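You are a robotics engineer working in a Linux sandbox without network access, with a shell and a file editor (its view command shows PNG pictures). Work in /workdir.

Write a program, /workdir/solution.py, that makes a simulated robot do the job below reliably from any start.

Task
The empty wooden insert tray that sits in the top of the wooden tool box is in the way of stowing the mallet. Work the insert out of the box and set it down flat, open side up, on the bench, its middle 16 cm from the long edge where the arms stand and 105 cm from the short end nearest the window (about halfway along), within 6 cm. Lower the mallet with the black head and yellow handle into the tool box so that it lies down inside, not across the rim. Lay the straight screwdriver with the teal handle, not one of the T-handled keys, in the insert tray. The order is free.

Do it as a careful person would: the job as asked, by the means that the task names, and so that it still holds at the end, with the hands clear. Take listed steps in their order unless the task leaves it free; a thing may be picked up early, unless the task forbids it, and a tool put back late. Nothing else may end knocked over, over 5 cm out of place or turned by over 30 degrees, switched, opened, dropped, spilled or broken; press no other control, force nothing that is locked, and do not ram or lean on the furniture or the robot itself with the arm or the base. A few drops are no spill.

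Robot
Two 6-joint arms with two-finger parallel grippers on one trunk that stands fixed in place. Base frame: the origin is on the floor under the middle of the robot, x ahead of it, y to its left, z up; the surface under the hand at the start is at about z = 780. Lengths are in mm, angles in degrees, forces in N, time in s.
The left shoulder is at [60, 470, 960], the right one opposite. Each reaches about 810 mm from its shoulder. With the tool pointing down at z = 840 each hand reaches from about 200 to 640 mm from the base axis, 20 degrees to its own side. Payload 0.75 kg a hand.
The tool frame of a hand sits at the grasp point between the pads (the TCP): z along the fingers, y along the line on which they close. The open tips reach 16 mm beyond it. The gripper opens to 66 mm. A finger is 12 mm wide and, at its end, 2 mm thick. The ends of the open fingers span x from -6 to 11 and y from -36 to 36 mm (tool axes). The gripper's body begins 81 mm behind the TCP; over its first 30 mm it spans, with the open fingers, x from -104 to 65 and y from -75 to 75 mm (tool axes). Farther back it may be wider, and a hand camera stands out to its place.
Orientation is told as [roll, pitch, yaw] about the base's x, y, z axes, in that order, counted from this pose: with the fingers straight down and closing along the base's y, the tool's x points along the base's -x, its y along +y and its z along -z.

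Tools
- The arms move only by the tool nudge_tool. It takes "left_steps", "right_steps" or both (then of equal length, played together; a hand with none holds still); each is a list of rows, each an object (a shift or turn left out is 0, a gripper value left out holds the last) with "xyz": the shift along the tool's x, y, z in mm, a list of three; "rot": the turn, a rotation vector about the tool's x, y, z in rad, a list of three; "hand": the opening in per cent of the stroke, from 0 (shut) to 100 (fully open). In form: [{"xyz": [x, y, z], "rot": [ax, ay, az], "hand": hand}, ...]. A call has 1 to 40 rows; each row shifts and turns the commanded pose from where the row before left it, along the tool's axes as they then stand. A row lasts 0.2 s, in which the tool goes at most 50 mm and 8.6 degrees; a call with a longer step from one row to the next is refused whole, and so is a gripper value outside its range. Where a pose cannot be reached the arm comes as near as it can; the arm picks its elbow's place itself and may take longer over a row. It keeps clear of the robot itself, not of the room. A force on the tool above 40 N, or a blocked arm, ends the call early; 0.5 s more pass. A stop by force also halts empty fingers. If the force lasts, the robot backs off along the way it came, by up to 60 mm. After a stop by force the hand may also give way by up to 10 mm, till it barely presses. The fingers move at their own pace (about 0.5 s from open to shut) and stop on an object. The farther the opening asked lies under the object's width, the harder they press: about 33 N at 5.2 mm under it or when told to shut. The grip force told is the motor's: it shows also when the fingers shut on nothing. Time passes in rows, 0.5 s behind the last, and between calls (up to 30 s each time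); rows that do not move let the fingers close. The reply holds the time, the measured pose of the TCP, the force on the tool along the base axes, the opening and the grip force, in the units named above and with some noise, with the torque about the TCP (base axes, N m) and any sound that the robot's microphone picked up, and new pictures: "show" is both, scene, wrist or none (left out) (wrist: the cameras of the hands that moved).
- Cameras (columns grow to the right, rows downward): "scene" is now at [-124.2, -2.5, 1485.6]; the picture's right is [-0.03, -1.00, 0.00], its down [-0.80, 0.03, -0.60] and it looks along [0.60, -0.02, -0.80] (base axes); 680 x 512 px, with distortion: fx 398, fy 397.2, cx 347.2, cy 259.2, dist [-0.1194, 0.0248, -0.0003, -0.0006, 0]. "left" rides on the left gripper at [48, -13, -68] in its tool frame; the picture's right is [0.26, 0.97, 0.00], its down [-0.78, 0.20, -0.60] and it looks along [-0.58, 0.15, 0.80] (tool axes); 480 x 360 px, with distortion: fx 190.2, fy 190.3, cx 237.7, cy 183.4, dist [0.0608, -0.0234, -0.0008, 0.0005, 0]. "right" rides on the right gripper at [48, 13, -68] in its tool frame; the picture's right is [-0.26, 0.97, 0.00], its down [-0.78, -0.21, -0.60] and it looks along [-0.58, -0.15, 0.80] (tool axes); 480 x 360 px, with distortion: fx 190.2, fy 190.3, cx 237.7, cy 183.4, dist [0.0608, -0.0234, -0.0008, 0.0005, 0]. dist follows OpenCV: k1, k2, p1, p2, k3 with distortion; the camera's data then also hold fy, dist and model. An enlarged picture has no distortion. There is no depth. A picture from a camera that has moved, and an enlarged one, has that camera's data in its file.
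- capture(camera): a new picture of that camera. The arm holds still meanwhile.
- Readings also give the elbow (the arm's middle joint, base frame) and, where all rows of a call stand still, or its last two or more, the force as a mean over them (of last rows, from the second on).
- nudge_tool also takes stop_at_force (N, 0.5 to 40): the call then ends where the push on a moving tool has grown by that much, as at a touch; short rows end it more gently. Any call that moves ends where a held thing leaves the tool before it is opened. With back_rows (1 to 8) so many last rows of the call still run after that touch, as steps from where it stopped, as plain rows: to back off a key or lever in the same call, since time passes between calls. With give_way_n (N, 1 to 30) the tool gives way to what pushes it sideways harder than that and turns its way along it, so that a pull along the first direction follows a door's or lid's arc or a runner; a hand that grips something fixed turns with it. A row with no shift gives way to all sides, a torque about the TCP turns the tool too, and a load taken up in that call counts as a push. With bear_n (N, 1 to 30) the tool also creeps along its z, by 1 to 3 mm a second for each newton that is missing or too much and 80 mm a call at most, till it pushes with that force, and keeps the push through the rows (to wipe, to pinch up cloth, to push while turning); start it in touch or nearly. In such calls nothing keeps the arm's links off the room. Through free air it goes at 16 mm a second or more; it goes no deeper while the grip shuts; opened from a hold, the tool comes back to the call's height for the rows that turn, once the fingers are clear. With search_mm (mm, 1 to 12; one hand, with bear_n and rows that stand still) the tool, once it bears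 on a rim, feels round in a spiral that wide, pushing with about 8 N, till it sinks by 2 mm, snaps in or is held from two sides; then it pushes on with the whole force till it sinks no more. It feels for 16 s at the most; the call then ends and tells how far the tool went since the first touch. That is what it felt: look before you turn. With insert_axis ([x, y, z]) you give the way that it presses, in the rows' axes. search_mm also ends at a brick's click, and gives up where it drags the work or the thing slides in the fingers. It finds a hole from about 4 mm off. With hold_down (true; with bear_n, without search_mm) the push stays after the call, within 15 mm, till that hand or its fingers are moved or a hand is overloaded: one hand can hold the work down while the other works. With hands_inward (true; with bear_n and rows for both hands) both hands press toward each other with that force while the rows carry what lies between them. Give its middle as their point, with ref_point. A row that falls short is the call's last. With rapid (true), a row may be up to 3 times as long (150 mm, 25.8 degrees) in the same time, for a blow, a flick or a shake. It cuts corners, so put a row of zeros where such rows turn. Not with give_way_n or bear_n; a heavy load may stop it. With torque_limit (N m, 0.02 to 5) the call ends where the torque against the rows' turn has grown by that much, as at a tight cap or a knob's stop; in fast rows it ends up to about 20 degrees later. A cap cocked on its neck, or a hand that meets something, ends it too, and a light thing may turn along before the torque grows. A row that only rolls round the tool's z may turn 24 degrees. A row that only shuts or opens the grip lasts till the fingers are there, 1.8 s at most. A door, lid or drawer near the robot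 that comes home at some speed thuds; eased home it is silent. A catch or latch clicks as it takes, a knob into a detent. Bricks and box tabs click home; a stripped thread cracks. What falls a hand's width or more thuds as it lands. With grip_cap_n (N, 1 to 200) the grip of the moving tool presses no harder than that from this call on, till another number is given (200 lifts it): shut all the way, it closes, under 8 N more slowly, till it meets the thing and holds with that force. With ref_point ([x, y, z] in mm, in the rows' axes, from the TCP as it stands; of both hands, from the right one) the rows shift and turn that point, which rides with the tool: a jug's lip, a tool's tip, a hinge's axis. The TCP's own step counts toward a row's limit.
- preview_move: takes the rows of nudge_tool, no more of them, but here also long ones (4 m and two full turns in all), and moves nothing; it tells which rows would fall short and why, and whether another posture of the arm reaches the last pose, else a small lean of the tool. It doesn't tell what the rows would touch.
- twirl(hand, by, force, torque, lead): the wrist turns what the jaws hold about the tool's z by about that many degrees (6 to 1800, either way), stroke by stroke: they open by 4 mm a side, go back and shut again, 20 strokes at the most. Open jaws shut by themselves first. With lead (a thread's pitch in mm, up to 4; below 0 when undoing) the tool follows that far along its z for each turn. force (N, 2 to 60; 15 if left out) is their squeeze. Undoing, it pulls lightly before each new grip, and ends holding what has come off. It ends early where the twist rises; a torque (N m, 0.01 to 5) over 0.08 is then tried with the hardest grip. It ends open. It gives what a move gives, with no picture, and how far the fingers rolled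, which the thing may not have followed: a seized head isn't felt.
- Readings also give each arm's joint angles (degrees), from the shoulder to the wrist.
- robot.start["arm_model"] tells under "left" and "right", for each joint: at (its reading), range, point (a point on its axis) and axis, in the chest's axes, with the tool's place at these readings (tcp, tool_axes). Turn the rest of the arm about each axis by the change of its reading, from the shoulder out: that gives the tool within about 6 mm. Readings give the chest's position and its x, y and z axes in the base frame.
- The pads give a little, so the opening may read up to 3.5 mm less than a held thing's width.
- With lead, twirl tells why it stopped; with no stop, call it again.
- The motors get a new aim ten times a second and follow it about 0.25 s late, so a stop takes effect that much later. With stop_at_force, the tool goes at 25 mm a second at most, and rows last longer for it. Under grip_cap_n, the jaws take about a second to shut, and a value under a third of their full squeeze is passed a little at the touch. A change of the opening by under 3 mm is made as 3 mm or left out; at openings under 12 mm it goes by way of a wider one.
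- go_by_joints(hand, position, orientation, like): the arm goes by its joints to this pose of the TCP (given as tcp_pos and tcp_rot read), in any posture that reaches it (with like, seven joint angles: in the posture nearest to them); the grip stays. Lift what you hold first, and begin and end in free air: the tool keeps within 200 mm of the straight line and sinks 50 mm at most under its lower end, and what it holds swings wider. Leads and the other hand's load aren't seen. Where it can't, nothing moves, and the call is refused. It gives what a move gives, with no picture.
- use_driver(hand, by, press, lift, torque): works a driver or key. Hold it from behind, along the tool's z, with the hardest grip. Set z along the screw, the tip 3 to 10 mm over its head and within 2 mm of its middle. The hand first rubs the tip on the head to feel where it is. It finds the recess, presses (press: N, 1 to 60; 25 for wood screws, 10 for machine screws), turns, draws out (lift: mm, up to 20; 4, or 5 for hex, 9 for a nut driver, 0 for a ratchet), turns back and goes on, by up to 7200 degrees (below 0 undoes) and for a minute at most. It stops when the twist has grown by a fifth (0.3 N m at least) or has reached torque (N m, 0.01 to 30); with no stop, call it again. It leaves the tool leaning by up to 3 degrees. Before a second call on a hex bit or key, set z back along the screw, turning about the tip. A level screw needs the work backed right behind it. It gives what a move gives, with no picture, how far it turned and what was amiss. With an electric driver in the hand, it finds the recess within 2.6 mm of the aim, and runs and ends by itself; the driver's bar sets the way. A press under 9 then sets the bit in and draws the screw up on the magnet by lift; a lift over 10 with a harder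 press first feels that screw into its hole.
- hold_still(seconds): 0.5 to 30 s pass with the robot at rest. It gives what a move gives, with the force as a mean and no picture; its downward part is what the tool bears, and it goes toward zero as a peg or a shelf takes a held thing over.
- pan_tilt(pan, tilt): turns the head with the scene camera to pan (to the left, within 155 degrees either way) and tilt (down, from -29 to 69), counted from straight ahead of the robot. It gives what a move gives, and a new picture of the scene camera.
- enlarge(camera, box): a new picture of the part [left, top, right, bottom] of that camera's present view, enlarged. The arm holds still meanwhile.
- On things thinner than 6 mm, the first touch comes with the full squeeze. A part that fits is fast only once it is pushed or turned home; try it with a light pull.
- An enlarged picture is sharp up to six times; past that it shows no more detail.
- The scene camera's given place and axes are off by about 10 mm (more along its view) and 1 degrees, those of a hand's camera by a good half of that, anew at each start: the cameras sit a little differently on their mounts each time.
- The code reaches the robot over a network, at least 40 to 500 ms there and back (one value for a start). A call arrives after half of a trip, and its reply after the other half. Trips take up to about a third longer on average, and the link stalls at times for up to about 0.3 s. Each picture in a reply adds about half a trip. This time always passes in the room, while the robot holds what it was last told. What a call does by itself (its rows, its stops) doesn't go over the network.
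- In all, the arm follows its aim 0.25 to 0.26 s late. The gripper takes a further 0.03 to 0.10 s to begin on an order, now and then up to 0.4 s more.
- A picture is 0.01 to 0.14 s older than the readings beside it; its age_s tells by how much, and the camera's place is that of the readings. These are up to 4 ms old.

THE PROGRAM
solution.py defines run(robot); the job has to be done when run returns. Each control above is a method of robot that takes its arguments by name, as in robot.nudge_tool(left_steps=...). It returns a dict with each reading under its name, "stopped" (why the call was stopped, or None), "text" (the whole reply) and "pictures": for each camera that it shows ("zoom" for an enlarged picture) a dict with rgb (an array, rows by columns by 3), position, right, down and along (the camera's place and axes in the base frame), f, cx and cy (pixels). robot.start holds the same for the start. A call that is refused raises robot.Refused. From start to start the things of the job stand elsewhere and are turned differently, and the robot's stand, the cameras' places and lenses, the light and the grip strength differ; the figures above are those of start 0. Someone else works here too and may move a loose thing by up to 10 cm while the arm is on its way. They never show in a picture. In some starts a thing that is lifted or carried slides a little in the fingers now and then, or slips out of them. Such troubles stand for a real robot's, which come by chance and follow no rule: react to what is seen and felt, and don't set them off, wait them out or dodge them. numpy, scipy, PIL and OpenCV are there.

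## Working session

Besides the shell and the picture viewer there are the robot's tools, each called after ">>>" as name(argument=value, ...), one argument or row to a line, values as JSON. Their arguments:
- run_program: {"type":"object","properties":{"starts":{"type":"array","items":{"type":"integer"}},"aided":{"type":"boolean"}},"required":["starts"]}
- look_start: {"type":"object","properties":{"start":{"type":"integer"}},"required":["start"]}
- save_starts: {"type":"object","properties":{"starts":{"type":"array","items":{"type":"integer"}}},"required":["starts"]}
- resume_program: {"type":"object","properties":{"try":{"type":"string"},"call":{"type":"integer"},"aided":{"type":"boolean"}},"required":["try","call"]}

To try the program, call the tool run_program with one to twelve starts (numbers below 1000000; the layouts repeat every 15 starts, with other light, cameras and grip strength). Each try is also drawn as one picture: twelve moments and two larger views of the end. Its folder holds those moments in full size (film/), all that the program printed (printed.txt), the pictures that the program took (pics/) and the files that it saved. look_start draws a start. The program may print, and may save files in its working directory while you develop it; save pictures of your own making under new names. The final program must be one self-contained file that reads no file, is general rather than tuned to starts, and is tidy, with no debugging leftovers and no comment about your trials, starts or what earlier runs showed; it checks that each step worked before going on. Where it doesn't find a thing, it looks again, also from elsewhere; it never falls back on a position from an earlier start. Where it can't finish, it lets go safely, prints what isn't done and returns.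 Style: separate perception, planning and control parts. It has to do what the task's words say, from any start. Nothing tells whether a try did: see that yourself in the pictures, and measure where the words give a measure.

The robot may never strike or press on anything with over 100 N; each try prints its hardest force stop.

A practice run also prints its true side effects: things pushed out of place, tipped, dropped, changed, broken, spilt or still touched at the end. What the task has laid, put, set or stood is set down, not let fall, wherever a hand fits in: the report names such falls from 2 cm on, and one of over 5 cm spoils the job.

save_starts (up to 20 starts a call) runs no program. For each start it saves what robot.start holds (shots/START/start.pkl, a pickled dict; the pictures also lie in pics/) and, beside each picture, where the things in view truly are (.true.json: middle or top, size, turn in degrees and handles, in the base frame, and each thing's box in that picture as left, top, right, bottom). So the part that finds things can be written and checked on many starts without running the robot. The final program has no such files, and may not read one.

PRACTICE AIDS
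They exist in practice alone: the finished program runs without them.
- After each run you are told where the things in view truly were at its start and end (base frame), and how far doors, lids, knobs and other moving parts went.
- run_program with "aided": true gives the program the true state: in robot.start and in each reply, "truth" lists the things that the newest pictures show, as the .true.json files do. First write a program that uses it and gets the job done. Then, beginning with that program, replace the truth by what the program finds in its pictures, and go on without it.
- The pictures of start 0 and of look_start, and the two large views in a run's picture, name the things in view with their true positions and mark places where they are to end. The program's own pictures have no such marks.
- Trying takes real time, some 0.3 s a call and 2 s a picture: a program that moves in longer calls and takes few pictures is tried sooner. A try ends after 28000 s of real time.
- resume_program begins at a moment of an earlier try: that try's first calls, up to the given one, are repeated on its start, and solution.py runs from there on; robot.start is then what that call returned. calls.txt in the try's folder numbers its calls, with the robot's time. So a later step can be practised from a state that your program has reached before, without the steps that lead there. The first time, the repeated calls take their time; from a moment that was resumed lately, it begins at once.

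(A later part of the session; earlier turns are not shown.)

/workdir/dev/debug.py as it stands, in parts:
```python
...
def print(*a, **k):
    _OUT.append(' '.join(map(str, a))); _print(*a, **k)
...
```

```bash
cd /workdir && cat src/60_grasps.py
```

```text
# ----------------------------------------------------------------------------
# Planning: how to take each thing and where to put it
# ----------------------------------------------------------------------------

LEAST_EASE = 0.2
FINGER_ROOM = 62.0
CARRY_GAPS = {"tray": 22.0, "mallet": 32.0, "screwdriver": 15.0}
WORK_WIDTH = 1120.0  # the stretch of the bench before the robot over which the hands move
BALANCE = 54.0  # along the mallet's handle
LANE, HANDY_AHEAD = 250.0, 80.0  # the mallet lies handy in a lane along the box's end, a little beyond the box's middle
SIDE_LEANS = (0, -20, 20)
FAR_LEANS = [lean for lean in itertools.product(range(-48, 49, 8), repeat=2) if np.hypot(*lean) < 58]


@dataclass
class Pick:
    """A grip: the jaws come in opened so far from that distance and shut at tool.

    The thing then has the pose held in the tool frame. A thin part does not show in the jaws' opening,
    and the fingertips may feel for the floor only where that is firm.
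    """
    tool: Pose
    held: Pose
    opening: float
    distance: float
    cost: float
    thin: bool = False
    firm: bool = True

    @property
    def ready(self):
        return backed(self.tool, self.distance)


@dataclass
class Place:
    """Poses of the thing: above its place, and at rest."""
    above: Pose
    rest: Pose
    cost: float


def pinching(point, yaw, pitch, roll, opening, floor):
    """A leaning tool with its lowest fingertip on the floor and the middle of its pads on either side of the point."""
    tool = leaning_tool(point, yaw, pitch, roll)
    tool = tool.shifted(UP * (floor - tool.apply(fingertips(opening))[:, 2].min()))
    pinch = tool.apply((PAD_MIDDLE, 0, 0))
    pinch += tool.R[:, 2] * (pinch[2] - point[2]) / -tool.R[2, 2]
    return tool.shifted((point - pinch) * [1, 1, 0])


def tray_picks(scene, offsets=(0,)):
    """Pinches on a wall, so far from its middle, with the tool leaning along that wall."""
    tray = scene.poses["tray"]
    firm = scene.tray_seated or (tray.tilt < 3 and not scene.tray_at_box)
    floor, distance, most_lean = (TRAY_WALL, 55.0, 35) if firm else (TRAY_WALL - 1, 80.0, 50)
    for side, offset, flip, pitch in itertools.product(range(4), offsets, (0, 180), range(-most_lean, most_lean + 1, 5)):
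        middle = direction(90 * side) * (TRAY_HALF[side % 2] - TRAY_WALL / 2) + direction(90 * side + 90) * offset
        tool = pinching(middle + (TRAY_WALL + TRAY_HEIGHT) / 2 * UP, 90 * side + 90 + flip, pitch, 0, 0, floor)
        cost = 0.004 * abs(pitch) + 0.002 * abs(offset) + 0.03 * (side % 2 == 0) + 0.05 * (tray.R @ tool.R[:, 0] @ (1, 0, 0) > 0.5)
        twist = abs(tray.R @ direction(90 * side + 90) @ UP)  # of the tray's weight across the narrow pads
        yield Pick(tray @ tool, tool.inverse(), 40.0, distance, cost + 0.6 * twist ** 2, firm=firm)


def tray_pulls(scene):
    return tray_picks(scene, (0, -25, 25, -45, 45, -60, 60))


def tray_lift(scene):
    """The motion that lifts the tray clear; over the box it ends level and in line with the ledges."""
    box, tray = scene.poses["box"], scene.poses["tray"]
    if not scene.tray_at_box:
        return [Pose(25 * UP + 20 * tray.R[:, 2])]
    local = box.inverse() @ tray
    return [box @ Pose.flat(0, local.p[1], BOX_HEIGHT + 28, 180 * round(local.yaw / 180)) @ tray.inverse()]


def tray_slide(scene):
    """How far the seated tray must slide along the ledges to leave finger room at the end that faces its goal."""
    box = scene.poses["box"]
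    toward = np.sign(box.local(scene.tray_goal)[1])
    room = BOX_INNER[1] - TRAY_HALF[1] - toward * box.local(scene.poses["tray"].p)[1]
    return -toward * max(FINGER_ROOM - room, 0.0) * box.R[:, 1]


def best_shift(scene, name, cost):
    """Of the shifts over the bench that bring a thing up against nothing, the one with the lowest cost."""
    points, walls = scene.poses[name].apply(skin(SHAPES[name], 12)), scene.blocks(name) + STAND_BLOCKS
    shifts = [direction(way) * length for way in range(0, 360, 15) for length in (25, 40, 55, 75, 100)]
    for shift in sorted(shifts + [np.zeros(3)], key=cost):
        gaps = Room.nearest(walls, points + np.linspace(0, 1, 11)[:, None, None] * shift)
        if gaps.min() > min(gaps[0] - 2, 12):
            return shift


def crowding(handle, blocks):
    """How much room the blocks take from fingers that are to grip the screwdriver's handle at that pose."""
    return max(0.0, FINGER_ROOM - 12 - Room.nearest(blocks, handle.apply(skin(DRIVER_BLOCKS[:1], 12))[None])[0])


def tray_aside(scene):
    """The shift that takes the tray away from the screwdriver, and little from its goal."""
    tray, driver = scene.poses["tray"], scene.poses["screwdriver"]
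    return best_shift(scene, "tray", lambda shift: crowding(driver, placed(TRAY_BLOCKS, tray.shifted(shift)))
                      + 0.3 * np.linalg.norm(tray.p + shift - scene.tray_goal) + 0.1 * np.linalg.norm(shift))


def tray_places(scene):
    """Near the goal, and leaving the fingers room beside a screwdriver that lies close."""
    goal, yaw = scene.tray_goal, scene.bench.yaw
    offsets = [(x, y) for x in (-24, -12, 0, 12, 24) for y in (-24, -12, 0, 12, 24) if np.hypot(x, y) < 36]
    for (x, y), quarter in itertools.product(offsets, range(4)):
        rest = Pose(goal + scene.bench.R @ (x, y, 0), turn(UP, yaw + 90 * quarter))
        cost = (np.hypot(x, y) / 60) ** 2 + 0.1 * abs(wrap(rest.yaw - scene.poses["tray"].yaw)) / 90
        if "screwdriver" in scene.poses and not scene.lies_in("screwdriver", "tray"):
            cost += 0.01 * max(0.0, 60 - TRAY_BLOCKS[0].placed(rest).distance(scene.poses["screwdriver"].p))
        yield Place(rest.shifted(60 * UP), rest, cost)


def mallet_pinches(scene, alongs, skews, leans, opening):
    """Pinches on the mallet's handle that keep the fingers off its head; they lean from the handle, however that slopes."""
    mallet, flat, fingers = scene.poses["mallet"], lying_mallet(0, 0, 0), skin(finger_blocks(opening), 8)
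    frame = mallet @ Pose(R=turn([1, 0, 0], -mallet_roll(mallet))) @ flat.inverse()
    for along, flip, skew, (pitch, roll) in itertools.product(alongs, (0, 180), skews, leans):
        tool = frame @ pinching(flat.apply((along, 0, 0)), flip + skew, pitch, roll, opening, BENCH_Z)
        x, y, z = mallet.local(tool.apply(fingers)).T
        gap = np.maximum(np.hypot(x, z) - HEAD_RADIUS, np.abs(y) - HEAD_HALF).min()
        if gap > 2:
            cost = 0.003 * abs(pitch) + 0.00008 * roll ** 2 + 0.008 * abs(skew) + 0.03 * max(0.0, 7 - gap)
            yield along, Pick(tool, tool.inverse() @ mallet, opening, 70.0, cost, firm=not aslant(mallet))


def mallet_picks(scene):
    """Grips near the mallet's balance point that fit into the box; more of them for one that has fallen among other things."""
    pitches = range(-35, 36, 5)
    pinches = list(mallet_pinches(scene, BALANCE + np.array([0, 4, 9]), (0,), itertools.product(pitches, (0,)), 62.0))
    if "mallet" in scene.fallen:
        pinches += mallet_pinches(scene, BALANCE + np.array([5, 14, 24]), (0,), itertools.product(pitches, SIDE_LEANS), 42.0)
    return [replace(pick, cost=pick.cost + 0.015 * (along - BALANCE)) for along, pick in pinches]


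def mallet_slide(scene):
    """The shift that brings the mallet nearest to lying handy, keeping it clear and within a lane along the box's end."""
    box, mallet = scene.poses["box"], scene.poses["mallet"]
    grip, points = mallet.apply((BALANCE, 0, 0)), mallet.apply(skin(MALLET_BLOCKS, 25))
    side = np.sign(box.local(grip)[1])
    full = (box.apply((HANDY_AHEAD, side * (BOX_HALF[1] + LANE / 2), 0)) - grip) * [1, 1, 0]
    full[0] = min(0.0, max(full[0], STAND_FRONT + 40 - points[:, 0].min()))
    shifts = [full * (x, y, 0) for x, y in itertools.product(np.linspace(0, 1, 9), repeat=2)]
    for shift in sorted(shifts, key=lambda shift: np.linalg.norm(full - shift)):
        way = points + np.linspace(0, 1, 20)[:, None, None] * shift
        gaps, out = Room.nearest(scene.blocks("mallet"), way), (side * box.local(way)[..., 1]).max(axis=1)
        if gaps.min() > min(gaps[0] - 4, 25) and out[-1] <= max(out[0] + 4, BOX_HALF[1] + LANE):
            return shift
    return np.zeros(3)


def mallet_pulls(scene):
    """Grips for drawing the mallet over the bench. As it is not lifted, they may lean far and lie anywhere on the handle."""
    for along, pick in mallet_pinches(scene, (BALANCE, 64, 80, 150, 220), (0, -12, 12, -25, 25), FAR_LEANS, 44.0):
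        yield replace(pick, cost=pick.cost + 0.002 * (along - BALANCE))


def mallet_places(scene):
    """Lengthwise in the box; where the reach is short the head dips in first. One that has fallen may have to stay rolled."""
    box, rolls = scene.poses["box"], {0.0}
    if "mallet" in scene.fallen:
        rolls = {roll * (abs(roll) > 12) for roll in mallet_roll(scene.poses["mallet"]) + np.array(SIDE_LEANS)}
    middle = (CAP[1] - HEAD_RADIUS) / 2
    for end, shift, across, dip, skew, roll in itertools.product((90, -90), (0, 8, -8), (0, -10), (0, 10, 20, 30), (0, -6, 6), rolls):
        head = direction(end) * shift + (across, 0, 0) - direction(end + skew) * middle
        rest = box @ lying_mallet(head[0], head[1], end + skew, BOX_FLOOR, roll)
        above = Pose(rest.p + (BOX_HEIGHT - BOX_FLOOR + 25) * UP, turn(direction(rest.yaw - 90), dip + MALLET_DROOP) @ rest.R)
        yield Place(above, rest, 0.004 * (abs(shift) + abs(across) + dip + 2 * abs(skew)) + 0.001 * abs(roll))


def driver_pinches(scene, alongs, skews, leans):
    """Pinches on the screwdriver; jaws that come in askew turn it as they shut."""
    driver = scene.poses["screwdriver"]
    for along, flip, skew, (pitch, roll) in itertools.product(alongs, (0, 180), skews, leans):
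        point, on_blade = driver.apply((along, 0, 0)), along > HANDLE[1]
        opening = 22.0 if on_blade else 46.0 if roll == 0 else 36.0
        tool = pinching(point, driver.yaw + flip + skew, pitch, roll, opening, driver.p[2] - HANDLE[2])
        turned = Pose(point - direction(driver.yaw + skew) * along, turn(UP, driver.yaw + skew))
        cost = 0.003 * abs(pitch) + 0.0009 * roll ** 2 + 0.00025 * skew ** 2 + 0.004 * abs(along - 6)
        yield Pick(tool, tool.inverse() @ turned, opening, 60.0, cost, on_blade)


def driver_picks(scene):
    leans = list(itertools.product(range(-40, 41, 10), (0, -10, 10, -18, 18)))
    return driver_pinches(scene, (6, -18, 22), (0, -15, 15, -30, 30), leans)


def driver_slide(scene):
    """The shift that brings the screwdriver near the tray and yet leaves it free."""
    driver, blocks = scene.poses["screwdriver"], scene.blocks("screwdriver")
    return best_shift(scene, "screwdriver", lambda shift: crowding(driver.shifted(shift), blocks)
                      + 0.2 * np.linalg.norm(driver.p + shift - scene.tray_goal) + 0.1 * np.linalg.norm(shift))


def driver_pulls(scene):
    """Grips for drawing the screwdriver over the bench, also by its blade."""
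    leans = list(itertools.product(range(-56, 57, 8), (0, -10, 10, -20, 20)))
    return driver_pinches(scene, (-22, 22, 65, 100), (0, -20, 20), leans)


def driver_places(scene):
    tray = scene.poses["tray"]
    middle = (BLADE[1] + HANDLE[0]) / 2
    for yaw, shift in itertools.product(range(0, 360, 15), (0, 15, -15)):
        origin = direction(yaw) * (shift - middle)
        rest = tray @ lying_driver(origin[0], origin[1], yaw, TRAY_WALL)
        yield Place(rest.shifted(40 * UP), rest, 0.003 * abs(shift) + 0.001 * abs(wrap(yaw - 45, 90)))


@dataclass
class Errand:
    """A way to move a thing, by functions of the scene: the grips, the motions that follow, and the places, if it is lifted."""
    name: str
    picks: Callable
    motions: Callable
    places: Callable = None


def lifting(height):
    return lambda scene: [Pose(height * UP)]


def sliding(shift_for):
    return lambda scene: [Pose(shift_for(scene))]


PLACE_TRAY = Errand("tray", tray_picks, tray_lift, tray_places)
SLIDE_TRAY = Errand("tray", tray_pulls, sliding(tray_slide))
DRAW_TRAY_ASIDE = Errand("tray", tray_pulls, sliding(tray_aside))
STOW_MALLET = Errand("mallet", mallet_picks, lifting(40.0), mallet_places)
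DRAW_MALLET = Errand("mallet", mallet_pulls, sliding(mallet_slide))
LAY_DRIVER = Errand("screwdriver", driver_picks, lifting(46.0), driver_places)
DRAW_DRIVER = Errand("screwdriver", driver_pulls, sliding(driver_slide))


class Chances:
    """Points over the bench, each weighted by the chance that a missing thing lies there."""

    def __init__(self, scene, name, head, shoulders):
        self.blocks, self.hints = scene.blocks(name), []
        points = np.array([(x, y, BENCH_Z + 20) for x in range(220, 820, 30) for y in range(-600, 600, 30)], float)
        self.points = points[np.min([np.linalg.norm(points - shoulder, axis=1) for shoulder in shoulders], axis=0) < 740]
        unseen = ~head.shows(self.points, self.blocks) & ~np.array([scene.holds("box", point, 25) for point in self.points])
        self.weights = 0.15 + 0.6 * unseen

    def hint(self, point, spread, weight):
        """Adds weight around a point, unless that has been done before."""
        if all(np.linalg.norm(point - hint) > 40 for hint in self.hints):
            self.hints.append(point)
            cloud = (*point[:2], BENCH_Z + 20) + np.random.default_rng(0).normal(0, (spread, spread, 0), (80, 3))
            self.points, self.weights = np.concatenate([self.points, cloud]), np.r_[self.weights, np.full(80, weight / 80)]

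    def rule_out(self, view):
        self.weights = self.weights * (1 - 0.85 * view.clarity(self.points, self.blocks))


class Planner:
    """Chooses grips, places, viewpoints and routes for one arm."""

    def __init__(self, model, scene):
        self.model, self.scene = model, scene

    def surroundings(self, name, at):
        """Splits what surrounds a thing at a place into walls, and surfaces that it may rest on."""
        walls, close = list(STAND_BLOCKS), [BENCH_BLOCK]
        for other, pose in self.scene.others(name).items():
            blocks = placed(SHAPES[other], pose)
            if (name, other) == ("tray", "box") and pose.local(at.p)[2] > BOX_HEIGHT - 10:
                close, blocks = close + blocks, []
            elif other in ("box", "tray") and self.scene.holds(other, at.p):
                close.append(blocks.pop(0))
            walls += blocks
        return walls, close

    @staticmethod
    def load(name, held):
        return held.apply(skin(SHAPES[name], 25))

    def pick_ease(self, errand, pick, way, wanted):
        name, lifts = errand.name, errand.places is not None
        walls, close = self.surroundings(name, self.scene.poses[name])
        thing = placed(SHAPES[name], self.scene.poses[name])
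        inside = [block for other in self.scene.contents(name) for block in placed(SHAPES[other], self.scene.poses[other])]
        ease = Room(self.model, walls + inside, close + thing, pick.opening).ease([pick.ready, pick.tool], wanted)
        if ease <= wanted:
            return ease
        room = Room(self.model, walls, close, pick.opening, ample_reach=LIFTING_REACH if lifts and name == "mallet" else AMPLE_REACH)
        return min(ease, room.ease([pick.tool] + way + ([] if lifts else [backed(way[-1], pick.distance)]), wanted))

    def winding(self, start, goal):
        """The cost of the wrist's roll between two tool poses, which has to go the long way round its end stop."""
        first, last = (self.model.joints(tool.p[None], tool.R[None])[0][0, -1] for tool in (start, goal))
        return 0.002 * max(0.0, abs(last - first) - 130)

    def best_place(self, errand, held, start, limit=np.inf, per_mm=0.0):
        """The place with the lowest price for a tool that starts at that pose, and that price; lack of room counts toward it."""
        best, load, grip = None, self.load(errand.name, held), held.inverse()
        rooms = {}
        for place in sorted(errand.places(self.scene), key=lambda place: place.cost):
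            cost = place.cost + per_mm * sum(start.gap(place.above @ grip))
            cost += self.winding(start, place.above @ grip) if cost < limit else 0.0
            if cost >= limit:
                continue
            key = tuple(self.scene.holds(case, place.rest.p) for case in ("box", "tray"))
            if key not in rooms:
                rooms[key] = Room(self.model, *self.surroundings(errand.name, place.rest), 40.0, load)
            wanted = max(LEAST_EASE, 1 + cost - limit)
            ease = rooms[key].ease([place.above @ grip, place.rest @ grip], wanted)
            if ease > wanted:
                best, limit = place, cost + 1 - ease
        return best, limit

    def best_pick(self, errand, near=None):
        """The grip that best serves both taking the thing and putting it in one of its places, and its price."""
        options, motions = [], errand.motions(self.scene)
        reach_only = Room(self.model, [])
        for pick in errand.picks(self.scene):
            way = [motion @ pick.tool for motion in motions]
            reach = min(1.0, reach_only.reach(Track([pick.ready, pick.tool] + way, 100.0)).min())
            cost = pick.cost + (0.0 if near is None else 0.002 * sum(near.gap(pick.ready)))
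            if reach > LEAST_EASE:
                options.append((cost + 1 - reach, cost, pick, way))
        best, limit, tried = None, np.inf, 0
        for bound, cost, pick, way in sorted(options, key=lambda option: option[0]):
            if bound >= limit or tried > (15 if best else 60):
                break
            ease = self.pick_ease(errand, pick, way, max(LEAST_EASE, 1 + cost - limit))
            price = cost + 1 - ease
            if ease <= LEAST_EASE or price >= limit:
                continue
            tried += 1
            place, extra = self.best_place(errand, pick.held, way[-1], limit - price) if errand.places else (True, 0.0)
            if place:
                best, limit = pick, price + extra
        return best, limit

    def route(self, start, goal, opening, name=None, held=None):
        """A way between two tool poses, or None; name and held tell what is carried.

        A load is kept low, so that it would not fall far, and the tray stays in line with the box while it is over it.
        """
        walls = STAND_BLOCKS + [BENCH_BLOCK] + self.scene.blocks(name)
        room = Room(self.model, walls, (), opening, held and self.load(name, held))
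        stops = [start, goal]
        if name == "tray" and self.scene.holds("box", (start @ held).p):
            along = self.scene.poses["box"].R[:, 1]
            stops.insert(1, start.shifted(along * (along @ ((goal @ held).p - (start @ held).p))))
        legs = [name and Router(room, a, b, CARRY_GAPS[name]).lowest() for a, b in zip(stops, stops[1:])]
        if all(legs):
            return [start] + [pose for leg in legs for pose in leg[1:]]
        return Router(room, start, goal, 18.0).roomiest(90) or Router(room, start, goal, 8.0).roomiest(150)

    def viewpoint(self, view, points, weights):
        """The tool pose from which the hand's camera, which took that view, sees the points best, and its worth."""
        room, blocks = Room(self.model, STAND_BLOCKS + self.scene.blocks()), self.scene.blocks()
        camera = copy.copy(view)
        camera.screens = [block.grown(4) for block in placed(finger_blocks(STROKE), self.model.camera.inverse())]
        best, most = None, 0.0
        for way, reach, height, spin, pitch in itertools.product(
                range(-60, 61, 15), (300, 400, 480, 550), (200, 280), (-60, 0, 60, 140, -140), (0, 20)):
            position = self.model.shoulder * [1, 1, 0] + direction(way) * reach + (BENCH_Z + height) * UP
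            tool = leaning_tool(position, way + 180, pitch) @ Pose.flat(0, 0, 0, spin)
            if abs(position[1]) > WORK_WIDTH / 2 or room.reach(Track([tool]))[0] < 0.6:
                continue
            camera.pose = tool @ self.model.camera
            worth = weights @ camera.clarity(points, blocks) * (1 - 0.001 * abs(spin))
            if worth > most and room.gap(Track([tool]))[0] > 50:
                best, most = tool, worth
        return best, most
```

```bash
cd /workdir && cat src/20_things.py src/70_control.py; python dev/brief.py 033 | head -80
```

```text
# ----------------------------------------------------------------------------
# What the things look like (mm, each in its own frame)
# ----------------------------------------------------------------------------

# Bench: origin at the corner of its top from which the task measures, x across it, y along it.
BENCH_Z = 780.0
BENCH_SIZE, BENCH_SLAB = (1200.0, 2100.0), 42.0
BENCH_BLOCKS = [Block((0, 0, -BENCH_SLAB), (*BENCH_SIZE, 0))]
BENCH_BLOCK = Block((-2000, -2000, BENCH_Z - 100), (2000, 2000, BENCH_Z))  # all of its level, in the base frame
BENCH_SIDES = [((x, 0, z), (x, BENCH_SIZE[1], z)) for x, z in ((0, 0), (0, -BENCH_SLAB), (BENCH_SIZE[0], 0))]
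BENCH_ENDS = [((0, y, 0), (BENCH_SIZE[0], y, 0)) for y in (0, BENCH_SIZE[1])]
GOAL_FROM_EDGE, GOAL_FROM_END, GOAL_TOLERANCE = 160.0, 1050.0, 60.0

BOX_HALF, BOX_HEIGHT, BOX_WALL, BOX_FLOOR = (125.0, 200.0), 178.0, 11.0, 10.0
BOX_INNER = (BOX_HALF[0] - BOX_WALL, BOX_HALF[1] - BOX_WALL)
LEDGE_TOP, LEDGE_SIZE = 148.0, 10.0
BOX_BLOCKS = open_case(*BOX_HALF, BOX_HEIGHT, BOX_WALL, BOX_FLOOR) + [
    Block((s * BOX_INNER[0], -BOX_INNER[1], LEDGE_TOP - LEDGE_SIZE), (s * (BOX_INNER[0] - LEDGE_SIZE), BOX_INNER[1], LEDGE_TOP))
    for s in (-1, 1)]
BOX_INSIDE_EDGES = outline(*BOX_INNER, BOX_FLOOR) + [
    ((s * x, -BOX_INNER[1], z), (s * x, BOX_INNER[1], z)) for s in (-1, 1)
    for x, z in ((BOX_INNER[0], LEDGE_TOP), (BOX_INNER[0] - LEDGE_SIZE, LEDGE_TOP - LEDGE_SIZE))]
BOX_EDGES = (outline(*BOX_HALF, BOX_HEIGHT) + outline(*BOX_INNER, BOX_HEIGHT) + outline(*BOX_HALF, 0.0)
             + uprights(*BOX_HALF, 0.0, BOX_HEIGHT) + BOX_INSIDE_EDGES)

TRAY_HALF, TRAY_HEIGHT, TRAY_WALL = (112.0, 98.0), 28.0, 6.0
TRAY_INNER = (TRAY_HALF[0] - TRAY_WALL, TRAY_HALF[1] - TRAY_WALL)
TRAY_BLOCKS = open_case(*TRAY_HALF, TRAY_HEIGHT, TRAY_WALL, TRAY_WALL)
TRAY_CORNERS = np.reshape(uprights(*TRAY_HALF, 0.0, TRAY_HEIGHT), (-1, 3))
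TRAY_EDGES = (outline(*TRAY_HALF, TRAY_HEIGHT) + outline(*TRAY_INNER, TRAY_HEIGHT)
              + outline(*TRAY_INNER, TRAY_WALL) + outline(*TRAY_HALF, 0.0) + uprights(*TRAY_HALF, 0.0, TRAY_HEIGHT))

# Mallet: origin in the middle of the head, x along the handle. Handle parts are (from, to, radius).
HEAD_RADIUS, HEAD_HALF = 29.0, 50.0
SHAFT, GRIP, CAP = (29.0, 184.0, 11.5), (184.0, 265.0, 15.5), (265.0, 290.0, 13.5)
MALLET_DROOP, SHAFT_OVAL = 3.0, 0.88
HEAD_PROFILE = [(-HEAD_HALF, 24), (-47, 27), (-31, 28.1), (-15, 28.8), (0, HEAD_RADIUS)]
MALLET_PARTS = [Turned(HEAD_PROFILE + [(-x, r) for x, r in HEAD_PROFILE[-2::-1]], Pose(R=turn(UP, 90)))] + [
    Turned(profile, oval=SHAFT_OVAL) for profile in (
        [(28, SHAFT[2]), (169, SHAFT[2])], [(169, 12.3), (SHAFT[1], 12.3)], [(GRIP[0], GRIP[2]), (GRIP[1], GRIP[2])],
        [(CAP[0], CAP[2]), (CAP[1] - 6, CAP[2]), (CAP[1], 8.5)])]
MALLET_BLOCKS = [Block((-HEAD_RADIUS, -HEAD_HALF, -12), (HEAD_RADIUS, HEAD_HALF, 12), Pose(R=turn([0, 1, 0], a)))
                 for a in (0, 45, 90, 135)] + [Block((a, -r, -r), (b, r, r)) for a, b, r in (SHAFT, GRIP, CAP)]
MALLET_BALLS = np.array([(0, y, 0, HEAD_RADIUS) for y in (HEAD_RADIUS - HEAD_HALF, 0, HEAD_HALF - HEAD_RADIUS)]
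                        + [(x, 0, 0, r) for a, b, r in (SHAFT, GRIP, CAP) for x in np.arange(b - r, a, -14)])

# Screwdriver: origin in the middle of the handle, x toward the tip.
HANDLE, BLADE = (-36.0, 36.0, 9.0), (36.0, 120.0, 2.1)
DRIVER_PARTS = [Turned([(HANDLE[0], 6.5), (-32, 8.8), (32, 8.8), (HANDLE[1], 6.5)]), Turned([(x, BLADE[2]) for x in BLADE[:2]])]
DRIVER_BLOCKS = [Block((a, -r, -r), (b, r, r)) for a, b, r in (HANDLE, BLADE)]


def lying_mallet(x, y, yaw, floor=BENCH_Z, roll=0.0):
    """The mallet on a floor; rolled by 90 degrees its head stands on end."""
    upright = abs(np.sin(np.radians(roll)))
    return Pose((x, y, floor + HEAD_RADIUS + upright * (HEAD_HALF - HEAD_RADIUS)),
                turn(UP, yaw) @ turn([0, 1, 0], MALLET_DROOP * (1 + upright)) @ turn([1, 0, 0], roll))


def mallet_roll(mallet):
    return float(np.degrees(np.arctan2(*mallet.R[2, 1:])))


def aslant(mallet):
    """Whether the mallet lies other than flat, with its head on its side, on the bench or on the box's floor."""
    return mallet.tilt > 15 or mallet.p[2] > BENCH_Z + HEAD_RADIUS + 40


def lying_driver(x, y, yaw, floor=BENCH_Z):
    return Pose.flat(x, y, floor + HANDLE[2], yaw)


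SHAPES = {"box": BOX_BLOCKS, "tray": TRAY_BLOCKS, "mallet": MALLET_BLOCKS, "screwdriver": DRIVER_BLOCKS}
TOOL_ENDS = {"mallet": [(0, -HEAD_HALF, 0), (0, HEAD_HALF, 0), (-HEAD_RADIUS, 0, 0), (CAP[1], 0, 0)],
             "screwdriver": [(HANDLE[0], 0, 0), (BLADE[1], 0, 0)]}


class Scene:
    """Where the things are, as far as known, and where those left a hand that were not set down in their place."""

    def __init__(self):
        self.poses, self.fallen = {}, {}
        self.bench = None

    def contents(self, name):
        """The things that go along when that one is moved."""
        if name == "box":
            return [other for other, pose in self.poses.items() if other != name and self.holds(name, pose.p)]
        return ["screwdriver"] if name == "tray" and self.lies_in("screwdriver", name) else []

    def move(self, name, pose):
        for other in self.contents(name):
            self.poses[other] = pose @ self.poses[name].inverse() @ self.poses[other]
        self.poses[name] = pose

    def others(self, name):
        """The poses of all but that thing and what would be carried in it."""
        carried = [name] + (self.contents(name) if name == "tray" else [])
        return {other: pose for other, pose in self.poses.items() if other not in carried}

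    def blocks(self, left_out=None):
        return [block for name, pose in self.others(left_out).items() for block in placed(SHAPES[name], pose)]

    def holds(self, case, points, slack=0.0):
        """Whether all the points lie over the inside of the box or the tray."""
        inner = np.array(BOX_INNER if case == "box" else TRAY_INNER)
        return case in self.poses and bool((np.abs(self.poses[case].local(points)[..., :2]) < inner + slack).all())

    def floor_under(self, point):
        """The height of the topmost floor at a place."""
        if self.holds("tray", point):
            return self.poses["tray"].p[2] + TRAY_WALL
        return BENCH_Z + BOX_FLOOR * self.holds("box", point)

    def lies_in(self, name, case):
        """Whether a tool lies wholly inside the box or the tray, below its rim."""
        if name not in self.poses or case not in self.poses:
            return False
        ends = self.poses[name].apply(TOOL_ENDS[name])
        heights = self.poses[case].local(ends)[:, 2]
        rim, slack = (BOX_HEIGHT - HEAD_RADIUS, 35.0) if case == "box" else (TRAY_HEIGHT, 4.0)
        return self.holds(case, ends, slack) and 0 < heights.min() and heights.max() < rim

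    @property
    def tray_at_box(self):
        return "tray" in self.poses and self.holds("box", self.poses["tray"].p, BOX_WALL)

    @property
    def tray_seated(self):
        return self.tray_at_box and self.poses["tray"].tilt < 3 and abs(self.poses["tray"].p[2] - BENCH_Z - LEDGE_TOP) < 10

    @property
    def tray_placed(self):
        distance = self.poses["tray"].gap(Pose(self.tray_goal))[0] if "tray" in self.poses else np.inf
        return distance < 0.7 * GOAL_TOLERANCE and self.poses["tray"].tilt < 3

    @property
    def tray_goal(self):
        return self.bench.apply((GOAL_FROM_EDGE, GOAL_FROM_END, 0.0))


# ----------------------------------------------------------------------------
# Control
# ----------------------------------------------------------------------------

class Setback(Exception):
    """A step did not work out."""


class Link:
    """The robot, with the last reply that held readings."""

    def __init__(self, robot):
        self.robot, self.reply = robot, robot.start

    def call(self, control, **arguments):
        try:
            reply = getattr(self.robot, control)(**arguments)
        except self.robot.Refused as refusal:
            raise Setback(f"{control} was refused: {refusal}") from refusal
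        if "left_tcp_pos" in reply:
            self.reply = reply
        return reply


SHOULDER_PLAY, ELBOW_PLAY = 0.0018, 0.55  # degrees that friction holds back: per mm of reach, and in all
REVERSAL = 0.2


def against_friction(model, track, drive):
    """Aims that draw the tool along a track of read poses: shoulder and elbow lead by what their friction holds back.

    The drive tells, from -1 to 1, which way these two joints were last driven; the one at the end is returned too.
    """
    angles = model.joints(track.p, track.R)[0][:, 1:3]
    aims = []
    for pose, change in zip(track.poses(), np.diff(angles, axis=0, prepend=angles[:1])):
        drive = np.clip(drive + change / REVERSAL, -1, 1)
        reach = np.linalg.norm((pose.p - model.shoulder)[:2])
        aims.append(model.swung(pose, drive[0] * SHOULDER_PLAY * reach, drive[1] * ELBOW_PLAY))
    return aims, drive


class Arm:
    """Moves one arm to true tool poses. Its soft joints trail the aim, so the aim keeps the lead that it has."""

    MAX_ROWS = 40
    BRISK, CAREFUL, FEELING = (36.0, 8.0), (20.0, 6.0), (5.0, 1.5)
    TOUCH, BEARING, PROBE, MOST_LEAD, MOST_LAG = 12.0, 4.0, 8.0, 80.0, 25.0

    def __init__(self, link, model):
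        self.link, self.model, self.side = link, model, model.side
        self.aim, self.drive = self.read, np.zeros(2)

    @property
    def read(self):
        return read_pose(self.link.reply, self.side)

    @property
    def tool(self):
        return self.model.tool(self.link.reply)

    @property
    def opening(self):
        return self.model.opening(self.link.reply)

    def nudge(self, rows, **options):
        return self.link.call("nudge_tool", **{self.side + "_steps": rows}, **options)

    def pause(self, show):
        """Holds still for a moment; returns the readings and the pictures asked for."""
        return self.nudge([{}], show=show)

    def set_jaws(self, opening):
        self.nudge([{"hand": float(np.clip(100 * opening / STROKE, 0, 100))}, {}])

    def follow(self, aims, **options):
        """Leads the aim through poses a row apart; returns why the robot stopped on the way, or None."""
        for first in range(0, len(aims), self.MAX_ROWS):
            part = aims[first:first + self.MAX_ROWS]
            steps = [(a.inverse() @ b).six() for a, b in zip([self.aim] + part, part)]
            rows = [{"xyz": step[:3].tolist(), "rot": np.radians(step[3:]).tolist()} for step in steps]
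            stopped = self.nudge(rows, **options)["stopped"]
            if stopped:
                self.aim, self.drive = self.read, np.zeros(2)
                return stopped
            self.aim = part[-1]
        return None

    def steer(self, poses, pace, **options):
        """Moves the tool through the poses; returns why the robot stopped on the way, or None."""
        start = self.read
        track = Track([start] + [Pose(*self.model.as_read(pose.p, pose.R)) for pose in poses], *pace)
        aims, self.drive = against_friction(self.model, track, self.drive)
        lead = Pose(self.aim.p - aims[0].p, self.aim.R @ aims[0].R.T) if self.aim.gap(start)[0] < self.MOST_LEAD else Pose()
        aims = Track([self.aim] + [aim.led(lead) for aim in aims[1:]], 1.25 * pace[0], 1.05 * pace[1]).poses()
        stopped = self.follow(aims[1:], **options)
        if self.aim.gap(self.read)[1] > self.MOST_LAG:
            return self.follow(aims[-2::-1]) or "the wrist could not follow, so it went back"
        return stopped

    def move(self, poses, pace=CAREFUL, within=None):
        """Moves through free air and, if asked, corrects till the tool is within so many mm of the last pose."""
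        for _ in range(4):
            stopped = self.steer(poses, pace)
            if stopped:
                raise Setback(f"the {self.side} arm stopped: {stopped}")
            distance, angle = self.tool.gap(poses[-1])
            if distance < (within or 40.0) and angle < (within or 40.0) / 2:
                return
            poses = poses[-1:]
        if distance > 20:
            raise Setback(f"the {self.side} arm did not get where it should")

    def feel(self, target, beyond=0.0):
        """Goes straight to a pose, and on by beyond, till something bears; returns how far it stayed short.

        Friction in the joints can feel like a touch, so only what also stops short, unguarded steps counts.
        The push of these steps is taken back afterwards.
        """
        way, stalls, eased = unit(target.p - self.tool.p), 0, self.aim

        def short():
            return (target.p - self.tool.p) @ way

        for _ in range(10):
            before = short()
            if before < 3.0 or stalls == 2:
                break
            self.steer([self.tool.toward(target, min(1.0, self.PROBE / before))], self.FEELING)
            stalls = stalls + 1 if before - short() < 2.0 else 0
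            if not stalls:
                self.steer([target.shifted(beyond * way)], self.FEELING, stop_at_force=self.TOUCH)
                eased = self.aim
        shortfall = short()
        if stalls:
            self.follow(Track([self.aim, eased], *self.CAREFUL).poses()[1:])
        return shortfall

    def touch_down(self):
        """Creeps straight down till the tool bears lightly on what is just below it."""
        before = self.read
        self.nudge([{}] * 6, bear_n=self.BEARING, insert_axis=(self.aim.R.T @ -UP).tolist())
        self.aim = self.aim.shifted(self.read.p - before.p)


033_start241 
  15 r tray_pull 0.12 t30 f3 w5.8 f1 
  34 l tray_pick 0.14 t10 f1 w5.8 h(2,1°) h(7,2°) f-5 ERRmal@59[-18,-11,1] 
  60 r mallet_pick 0.85 t10 
  60 r mallet_pull 0.16 t24 
  64 r mallet_pull 1.15 t32 f8 w22.7 f-3 
  86 r mallet_pick 0.04 t0 f3 w18.6 h(53 0 -7;2°) h(53 0 -7;1°) s f2 s f4 
  120 l screwdriver_pick 0.12 t20 f4 w16.3 h(6 -0 12;6°) 
   !! DROP at share 0.34 aside -3.6: [148.9, 284.6, 56.0] [-0.4, 3.3, 115.1] w0.0 
   !! Trying again: the screwdriver has slipped out. no-scr no-scr no-scr VIEW 
  150 l tray_pull 0.00 t0 f1 w5.8 f-2 
  168 l screwdriver_pick 0.10 t10 f3 w16.0 h(8 -2 9;0°) h(8 -2 9;0°) s f3 
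   !! Not done: practice ended early.
033_start242 
  15 l tray_pull 0.85 t35 
  15 r tray_pull 0.48 t35 s f2 w5.8 f-0 
  34 l tray_pick 0.32 t0 f1 w5.8 h(12,8°) !left 
   !! Trying again: the tray has slipped out. 
  56 l tray_pick 0.00 t0 
  59 l tray_pick 0.11 t0 f2 w5.8 h(11,6°) h(12,6°) s f-0 
  82 r mallet_pick 1.70 t20 
  82 r mallet_pull 0.15 t24 f0 w19.5 f0 
  102 r mallet_pick 0.10 t5 f2 w18.9 h(59 0 -6;1°) h(64 -0 6;29°) s s f22 
   !! Trying again: the mallet could not be carried to its place in this grip. 
  132 r mallet_pick 0.09 t5 f1 w18.9 h(58 0 -7;1°) h(69 -0 6;20°) s f28 
   !! Trying again: the mallet could not be carried to its place in this grip. 
  161 r mallet_pick 0.16 t5 f2 w18.9 h(58 0 -6;1°) h(58 -0 -7;5°) s f0 s f3 
  195 l screwdriver_pick 0.15 t30 s f3 w16.0 !left off21@212 
   !! Trying again: the screwdriver has slipped out. 
  216 l screwdriver_pick 0.09 t30 f1 w16.0 h(7 0 12;0°) 
   !! DROP at share 0.36 aside 8.1: [222.5, 339.5, 56.5] [-0.8, -1.3, -177.4] w0.0 
   !! Trying again: the screwdriver has slipped out. no-scr no-scr no-scr no-scr VIEW no-scr VIEW no-scr VIEW 
  251 l screwdriver_pick 0.03 t10 
  254 l screwdriver_pick 0.07 t10 f0 w15.7 h(4 0 7;9°) h(2 0 6;2°) s f6 
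   !! Not done: practice ended early.
033_start244 
  15 l tray_pull 0.92 t35 
  15 r tray_pull 0.73 t35 s f1 w5.5 f-0 
  36 l tray_pick 0.36 t10 f2 w5.5 h(2,1°) h(6,1°) s f0 
  60 r mallet_pick 0.78 t15 
  60 r mallet_pull 0.03 t11 s f1 w19.4 f-0 
  79 r mallet_pick 0.40 t10 s f2 w19.1 h(63 0 -4;1°) h(63 0 -4;1°) s f2 s s s f3 no-mal 
  119 l screwdriver_pick 0.49 t22 s f5 w15.8 h(15 2 13;1°) 
   !! DROP at share 0.41 aside 5.2: [124.4, 297.2, 56.0] [0.8, -0.7, 72.3] w0.0 
   !! Trying again: the screwdriver has slipped out. no-mal 
  146 l tray_pull 0.00 t0 f0 w5.5 f-1 no-mal no-mal 
  164 l screwdriver_pick 0.15 t20 s f4 w16.1 h(12 -0 8;1°) h(12 -0 8;0°) s f4 no-mal 
   !! Not done: practice ended early.
033_start247 
  15 r tray_pull 0.25 t35 f1 w5.7 f-0 
  32 l tray_pick 0.41 t20 f2 w5.7 h(1,1°) h(2,1°) s f-2 
  59 r mallet_pick 0.34 t5 f1 w19.0 h(58 -1 -10;2°) h(58 -1 -10;1°) s f0 s f11 
  93 l screwdriver_pick 0.15 t14 s f7 w15.9 h(9 3 14;7°) 
   !! DROP at share 0.34 aside 10.2: [137.7, 330.2, 59.0] [1.1, -4.8, 66.5] w0.0 
   !! Trying again: the screwdriver has slipped out. 
  120 l tray_pull 0.00 t0 f-1 w5.7 f-1 
  138 l screwdriver_pick 0.00 t0 f1 w16.1 h(4 -0 10;1°) h(4 -0 8;0°) s f0 
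   !! Not done: practice ended early.
033_start249 
  15 r tray_pull 0.21 t30 f1 w5.9 f0 
  33 l tray_pick 0.23 t15 f1 w5.7 h(5,1°) h(3,2°) s f-0 
  57 r mallet_pick 0.09 t10 
  60 r mallet_pick 0.24 t5 f1 w19.1 h(58 0 -6;1°) h(58 0 -6;1°) f1 s f6 
  90 l screwdriver_pick 0.59 t41 f2 w16.0 h(28 -2 14;1°) 
   !! DROP at share 0.56 aside 6.0: [181.6, 321.6, 62.3] [0.0, 0.4, -162.6] w0.0 
   !! Trying again: the screwdriver has slipped out. no-scr no-scr no-scr VIEW ERRscr@118[-4,-4,-21] 
  118 l screwdriver_pick 0.16 t10 ERRscr@121[-9,-2,-21] 
  121 l screwdriver_pick 0.33 t10 ERRscr@123[-6,-4,-21] f2 w16.4 h(-19 -0 7;19°) h(-19 -0 7;0°) h(-19 -0 7;0°) s f7 
   !! Not done: practice ended early.
033_start252 
  15 l tray_pull 0.87 t10 
  15 r tray_pull 0.06 t15 f2 w5.6 f-1 
  35 l tray_pick 0.20 t5 f1 w5.6 h(3,0°) h(5,1°) s f-1 
  58 r mallet_pick 0.45 t15 
  61 r mallet_pick 0.74 t15 
   !! Trying again: the mallet has moved. 
  65 r mallet_pick 0.51 t15 s f3 w19.2 h(67 -0 -5;2°) h(69 -1 -7;1°) f1 s f7 
  97 l screwdriver_pick 0.30 t22 f2 w16.0 h(9 -3 16;1°) 
   !! DROP at share 0.40 aside 5.6: [193.0, 323.7, 56.9] [-0.8, 0.6, -137.5] w0.0 
   !! Trying again: the screwdriver has slipped out. 
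```

```bash
cd /workdir && cat > /tmp/e1.py <<'EOF'
import sys; sys.path.insert(0,'/workdir/dev')
from ed import *
import inspect, ed
print(inspect.getsource(ed))
EOF
python /tmp/e1.py; cat dev/debug.py | head -120
```

```text
def sub(path,a,b):
    path='/workdir/src/'+path;s=open(path).read();assert s.count(a)==1,(path,s.count(a),a);open(path,'w').write(s.replace(a,b))
def between(path,a,b,new):
    path='/workdir/src/'+path;s=open(path).read();i=s.index(a);j=s.index(b,i) if b else len(s);open(path,'w').write(s[:i]+new+s[j:])



# ---- development only
import pickle, time as _time, functools, traceback
np.set_printoptions(precision=1, suppress=True, linewidth=200)
_LOG = []
_OUT = []
_print = print
def print(*a, **k):
    _OUT.append(' '.join(map(str, a))); _print(*a, **k)
_TRUTH = {}
def _desc(tool):
    z = tool.R[:, 2]
    return f"{tool.p} x{heading(tool.R[:,0]):.0f} t{np.degrees(np.arccos(np.clip(-z[2],-1,1))):.0f}>{heading(-z):.0f}"
def _true(name):
    t = _TRUTH.get({'box': 'wooden tool box', 'tray': 'tool tray', 'mallet': 'rubber mallet', 'screwdriver': 'teal screwdriver'}[name])
    if not t: return None
    c = np.array(t['centre'], float)
    if name == 'box': return c - (7, 0, 89), t['yaw'] + 90, t['tilt']
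    if name == 'tray': return c - (0, 0, 14), t['yaw'] + 90, t['tilt']
    if name == 'mallet': return c + direction(t['yaw']) * 130.5, t['yaw'] + 180, t['tilt']
    return c - direction(t['yaw']) * 42.5, t['yaw'], t['tilt']
def _err(name, pose):
    t = _true(name)
    if t is not None and name == 'mallet':
        c = np.array(_TRUTH['rubber mallet']['centre'], float)
        return f" ERRmid {pose.apply((130.5, 0, 0)) - c + (0, 0, 6.8)} {wrap(pose.yaw - t[1]):.1f} truetilt {t[2]}"
    return '' if t is None else f" ERR {pose.p - t[0]} {wrap(pose.yaw - t[1]):.1f} truetilt {t[2]}"
def _wrap(cls, name, after):
    f = getattr(cls, name)
    @functools.wraps(f)
    def g(self, *a, **k):
        t0 = _time.process_time(); r = f(self, *a, **k); dt = _time.process_time() - t0
        m = after(self, r, *a, **k)
        if m: _OUT.append(' '.join((f"[{len(_LOG)}] {m}" + (f" ({dt:.0f}s)" if dt > 2 else '')).split()))
        return r
    setattr(cls, name, g)
def _call(self, r, control, **k):
    _LOG.append((control, k, r))
    for t in r.get('truth', []) or []:
        if 'centre' in t: _TRUTH[t['name']] = t
    if r.get('stopped'): return 'STOP ' + r['stopped'][:110].replace('stopped in ', '').replace('the force on the tool ', '').replace('by as much as was asked; the commanded pose now', '')
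_wrap(Link, 'call', _call)
def _armstate(a, t): 
    return f"{a.side[0]} {_desc(t)} off {a.tool.p - t.p} {a.tool.gap(t)[1]:.1f} lead {a.aim.p - a.read.p} F {np.round(a.link.reply[a.side + '_force'])} w {a.opening}"
_wrap(Arm, 'move', lambda s, r, poses, *a, **k: f"move{len(poses)} " + _armstate(s, poses[-1]))
_wrap(Arm, 'feel', lambda s, r, t, *a, **k: f"feel {r:.1f} " + _armstate(s, t))
_wrap(Arm, 'set_jaws', lambda s, r, o: f"jaws {o} -> {s.opening} F {np.round(s.link.reply[s.side + '_force'])} grip {s.link.reply[s.side + '_grasp_force']} dz {s.model.offset[2]:.1f}" if o == 0 else None)
_wrap(Observer, 'locate', lambda s, r, name, v, *a: f"locate {name} {r} " + (f"{s.scene.poses[name].p} {s.scene.poses[name].yaw:.1f}" + _err(name, s.scene.poses[name]) if name in s.scene.poses else '') if name != 'box' or not r or len(_LOG) < 18 else None)
_wrap(Observer, 'locate_by_hand', lambda s, r, name, side, reply: f"byhand {name} {r} {s.models[side].offset} {Pose(R=s.models[side].twist).six()[3:]} " + (f"{s.scene.poses[name].p} {s.scene.poses[name].yaw:.1f}" + _err(name, s.scene.poses[name]) if name in s.scene.poses else '') if name == 'mallet' else None)
_wrap(Observer, 'calibrate_hand', lambda s, r, side, *a, **k: f"hand {side[0]} {s.models[side].offset} {Pose(R=s.models[side].twist).six()[3:]}" if r else None)
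_wrap(Observer, 'calibrate', lambda s, r, *a: f"calibrate {r} {s.head_error.six()}")
_wrap(Observer, 'held_tray', lambda s, r, v, tool, held: f"held tray {(held.inverse() @ r).six()} tilt {(tool @ r).tilt:.1f}" + _err('tray', tool @ r))
_wrap(Observer, 'held_tool', lambda s, r, name, v, tool, held: f"held {name} {r[0].inverse().p} d {(held.inverse() @ r[0]).six()[3:]} hand {(tool.inverse() @ r[1]).six()} tilt {(r[1] @ r[0]).tilt:.1f}" + _err(name, r[1] @ r[0]))
_wrap(Arm, 'touch_down', lambda s, r: f"touch {s.tool.p} F {np.round(s.link.reply[s.side + '_force'])}")
_wrap(Planner, 'best_pick', lambda s, r, e, *a, **k: f"pick {s.model.side[0]} {e.name}_{'pick' if e.places else 'pull'} {r[1]:.2f} {_desc(r[0].tool)}" if r[0] else None)
_wrap(Planner, 'route', lambda s, r, a, b, o, name=None, held=None: f"route {name} {[np.round(p.p).astype(int).tolist() for p in r] if r else r}" if name else None)
_wrap(Planner, 'viewpoint', lambda s, r, *a: f"viewpoint {s.model.side[0]} {r[1]:.0f}")
_wrap(Job, 'survey', lambda s, r: f"bench {s.scene.bench} goal {s.scene.tray_goal}")
_VIEWS = []
def _snap(self, name):
    f = getattr(Observer, name)
    def g(self, thing, views, *a):
        _VIEWS.append((len(_LOG), name, thing, [dict(rgb=v.rgb, pose=(v.pose.p, v.pose.R), focal=v.focal, centre=v.centre, dist=v.dist, screens=[(b.low, b.high, b.frame.p, b.frame.R) for b in v.screens]) for v in views],
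                       {k: (p.p, p.R) for k, p in self.scene.poses.items()}, [(x.p, x.R) if isinstance(x, Pose) else [(b.low, b.high, b.frame.p, b.frame.R) for b in x] for x in a], {k: _true(k) for k in SHAPES}))
        return f(self, thing, views, *a)
    setattr(Observer, name, g)
_snap(None, 'locate'); _snap(None, 'held_tool')
_fit_mallet = Observer.fit_mallet
def _fm(self, views, held, sigma, pivot=None):
    if pivot: _VIEWS.append((len(_LOG), 'locate', 'mallet', [dict(rgb=v.rgb, pose=(v.pose.p, v.pose.R), focal=v.focal, centre=v.centre, dist=v.dist, screens=[(b.low, b.high, b.frame.p, b.frame.R) for b in v.screens]) for v in views], {k: (p.p, p.R) for k, p in self.scene.poses.items()}, [], {k: _true(k) for k in SHAPES}))
    return _fit_mallet(self, views, held, sigma, pivot)
Observer.fit_mallet = _fm
_run = run
def run(robot):
    _LOG.clear(); _OUT.clear(); _VIEWS.clear(); _TRUTH.clear()
    try: _run(robot)
    except Exception: traceback.print_exc(file=__import__('sys').stdout)
    finally:
        pickle.dump(dict(start=robot.start, log=_LOG, views=_VIEWS), open('log.pkl', 'wb')); open('dbg.txt', 'w').write('\n'.join(_OUT) + '\n')
```

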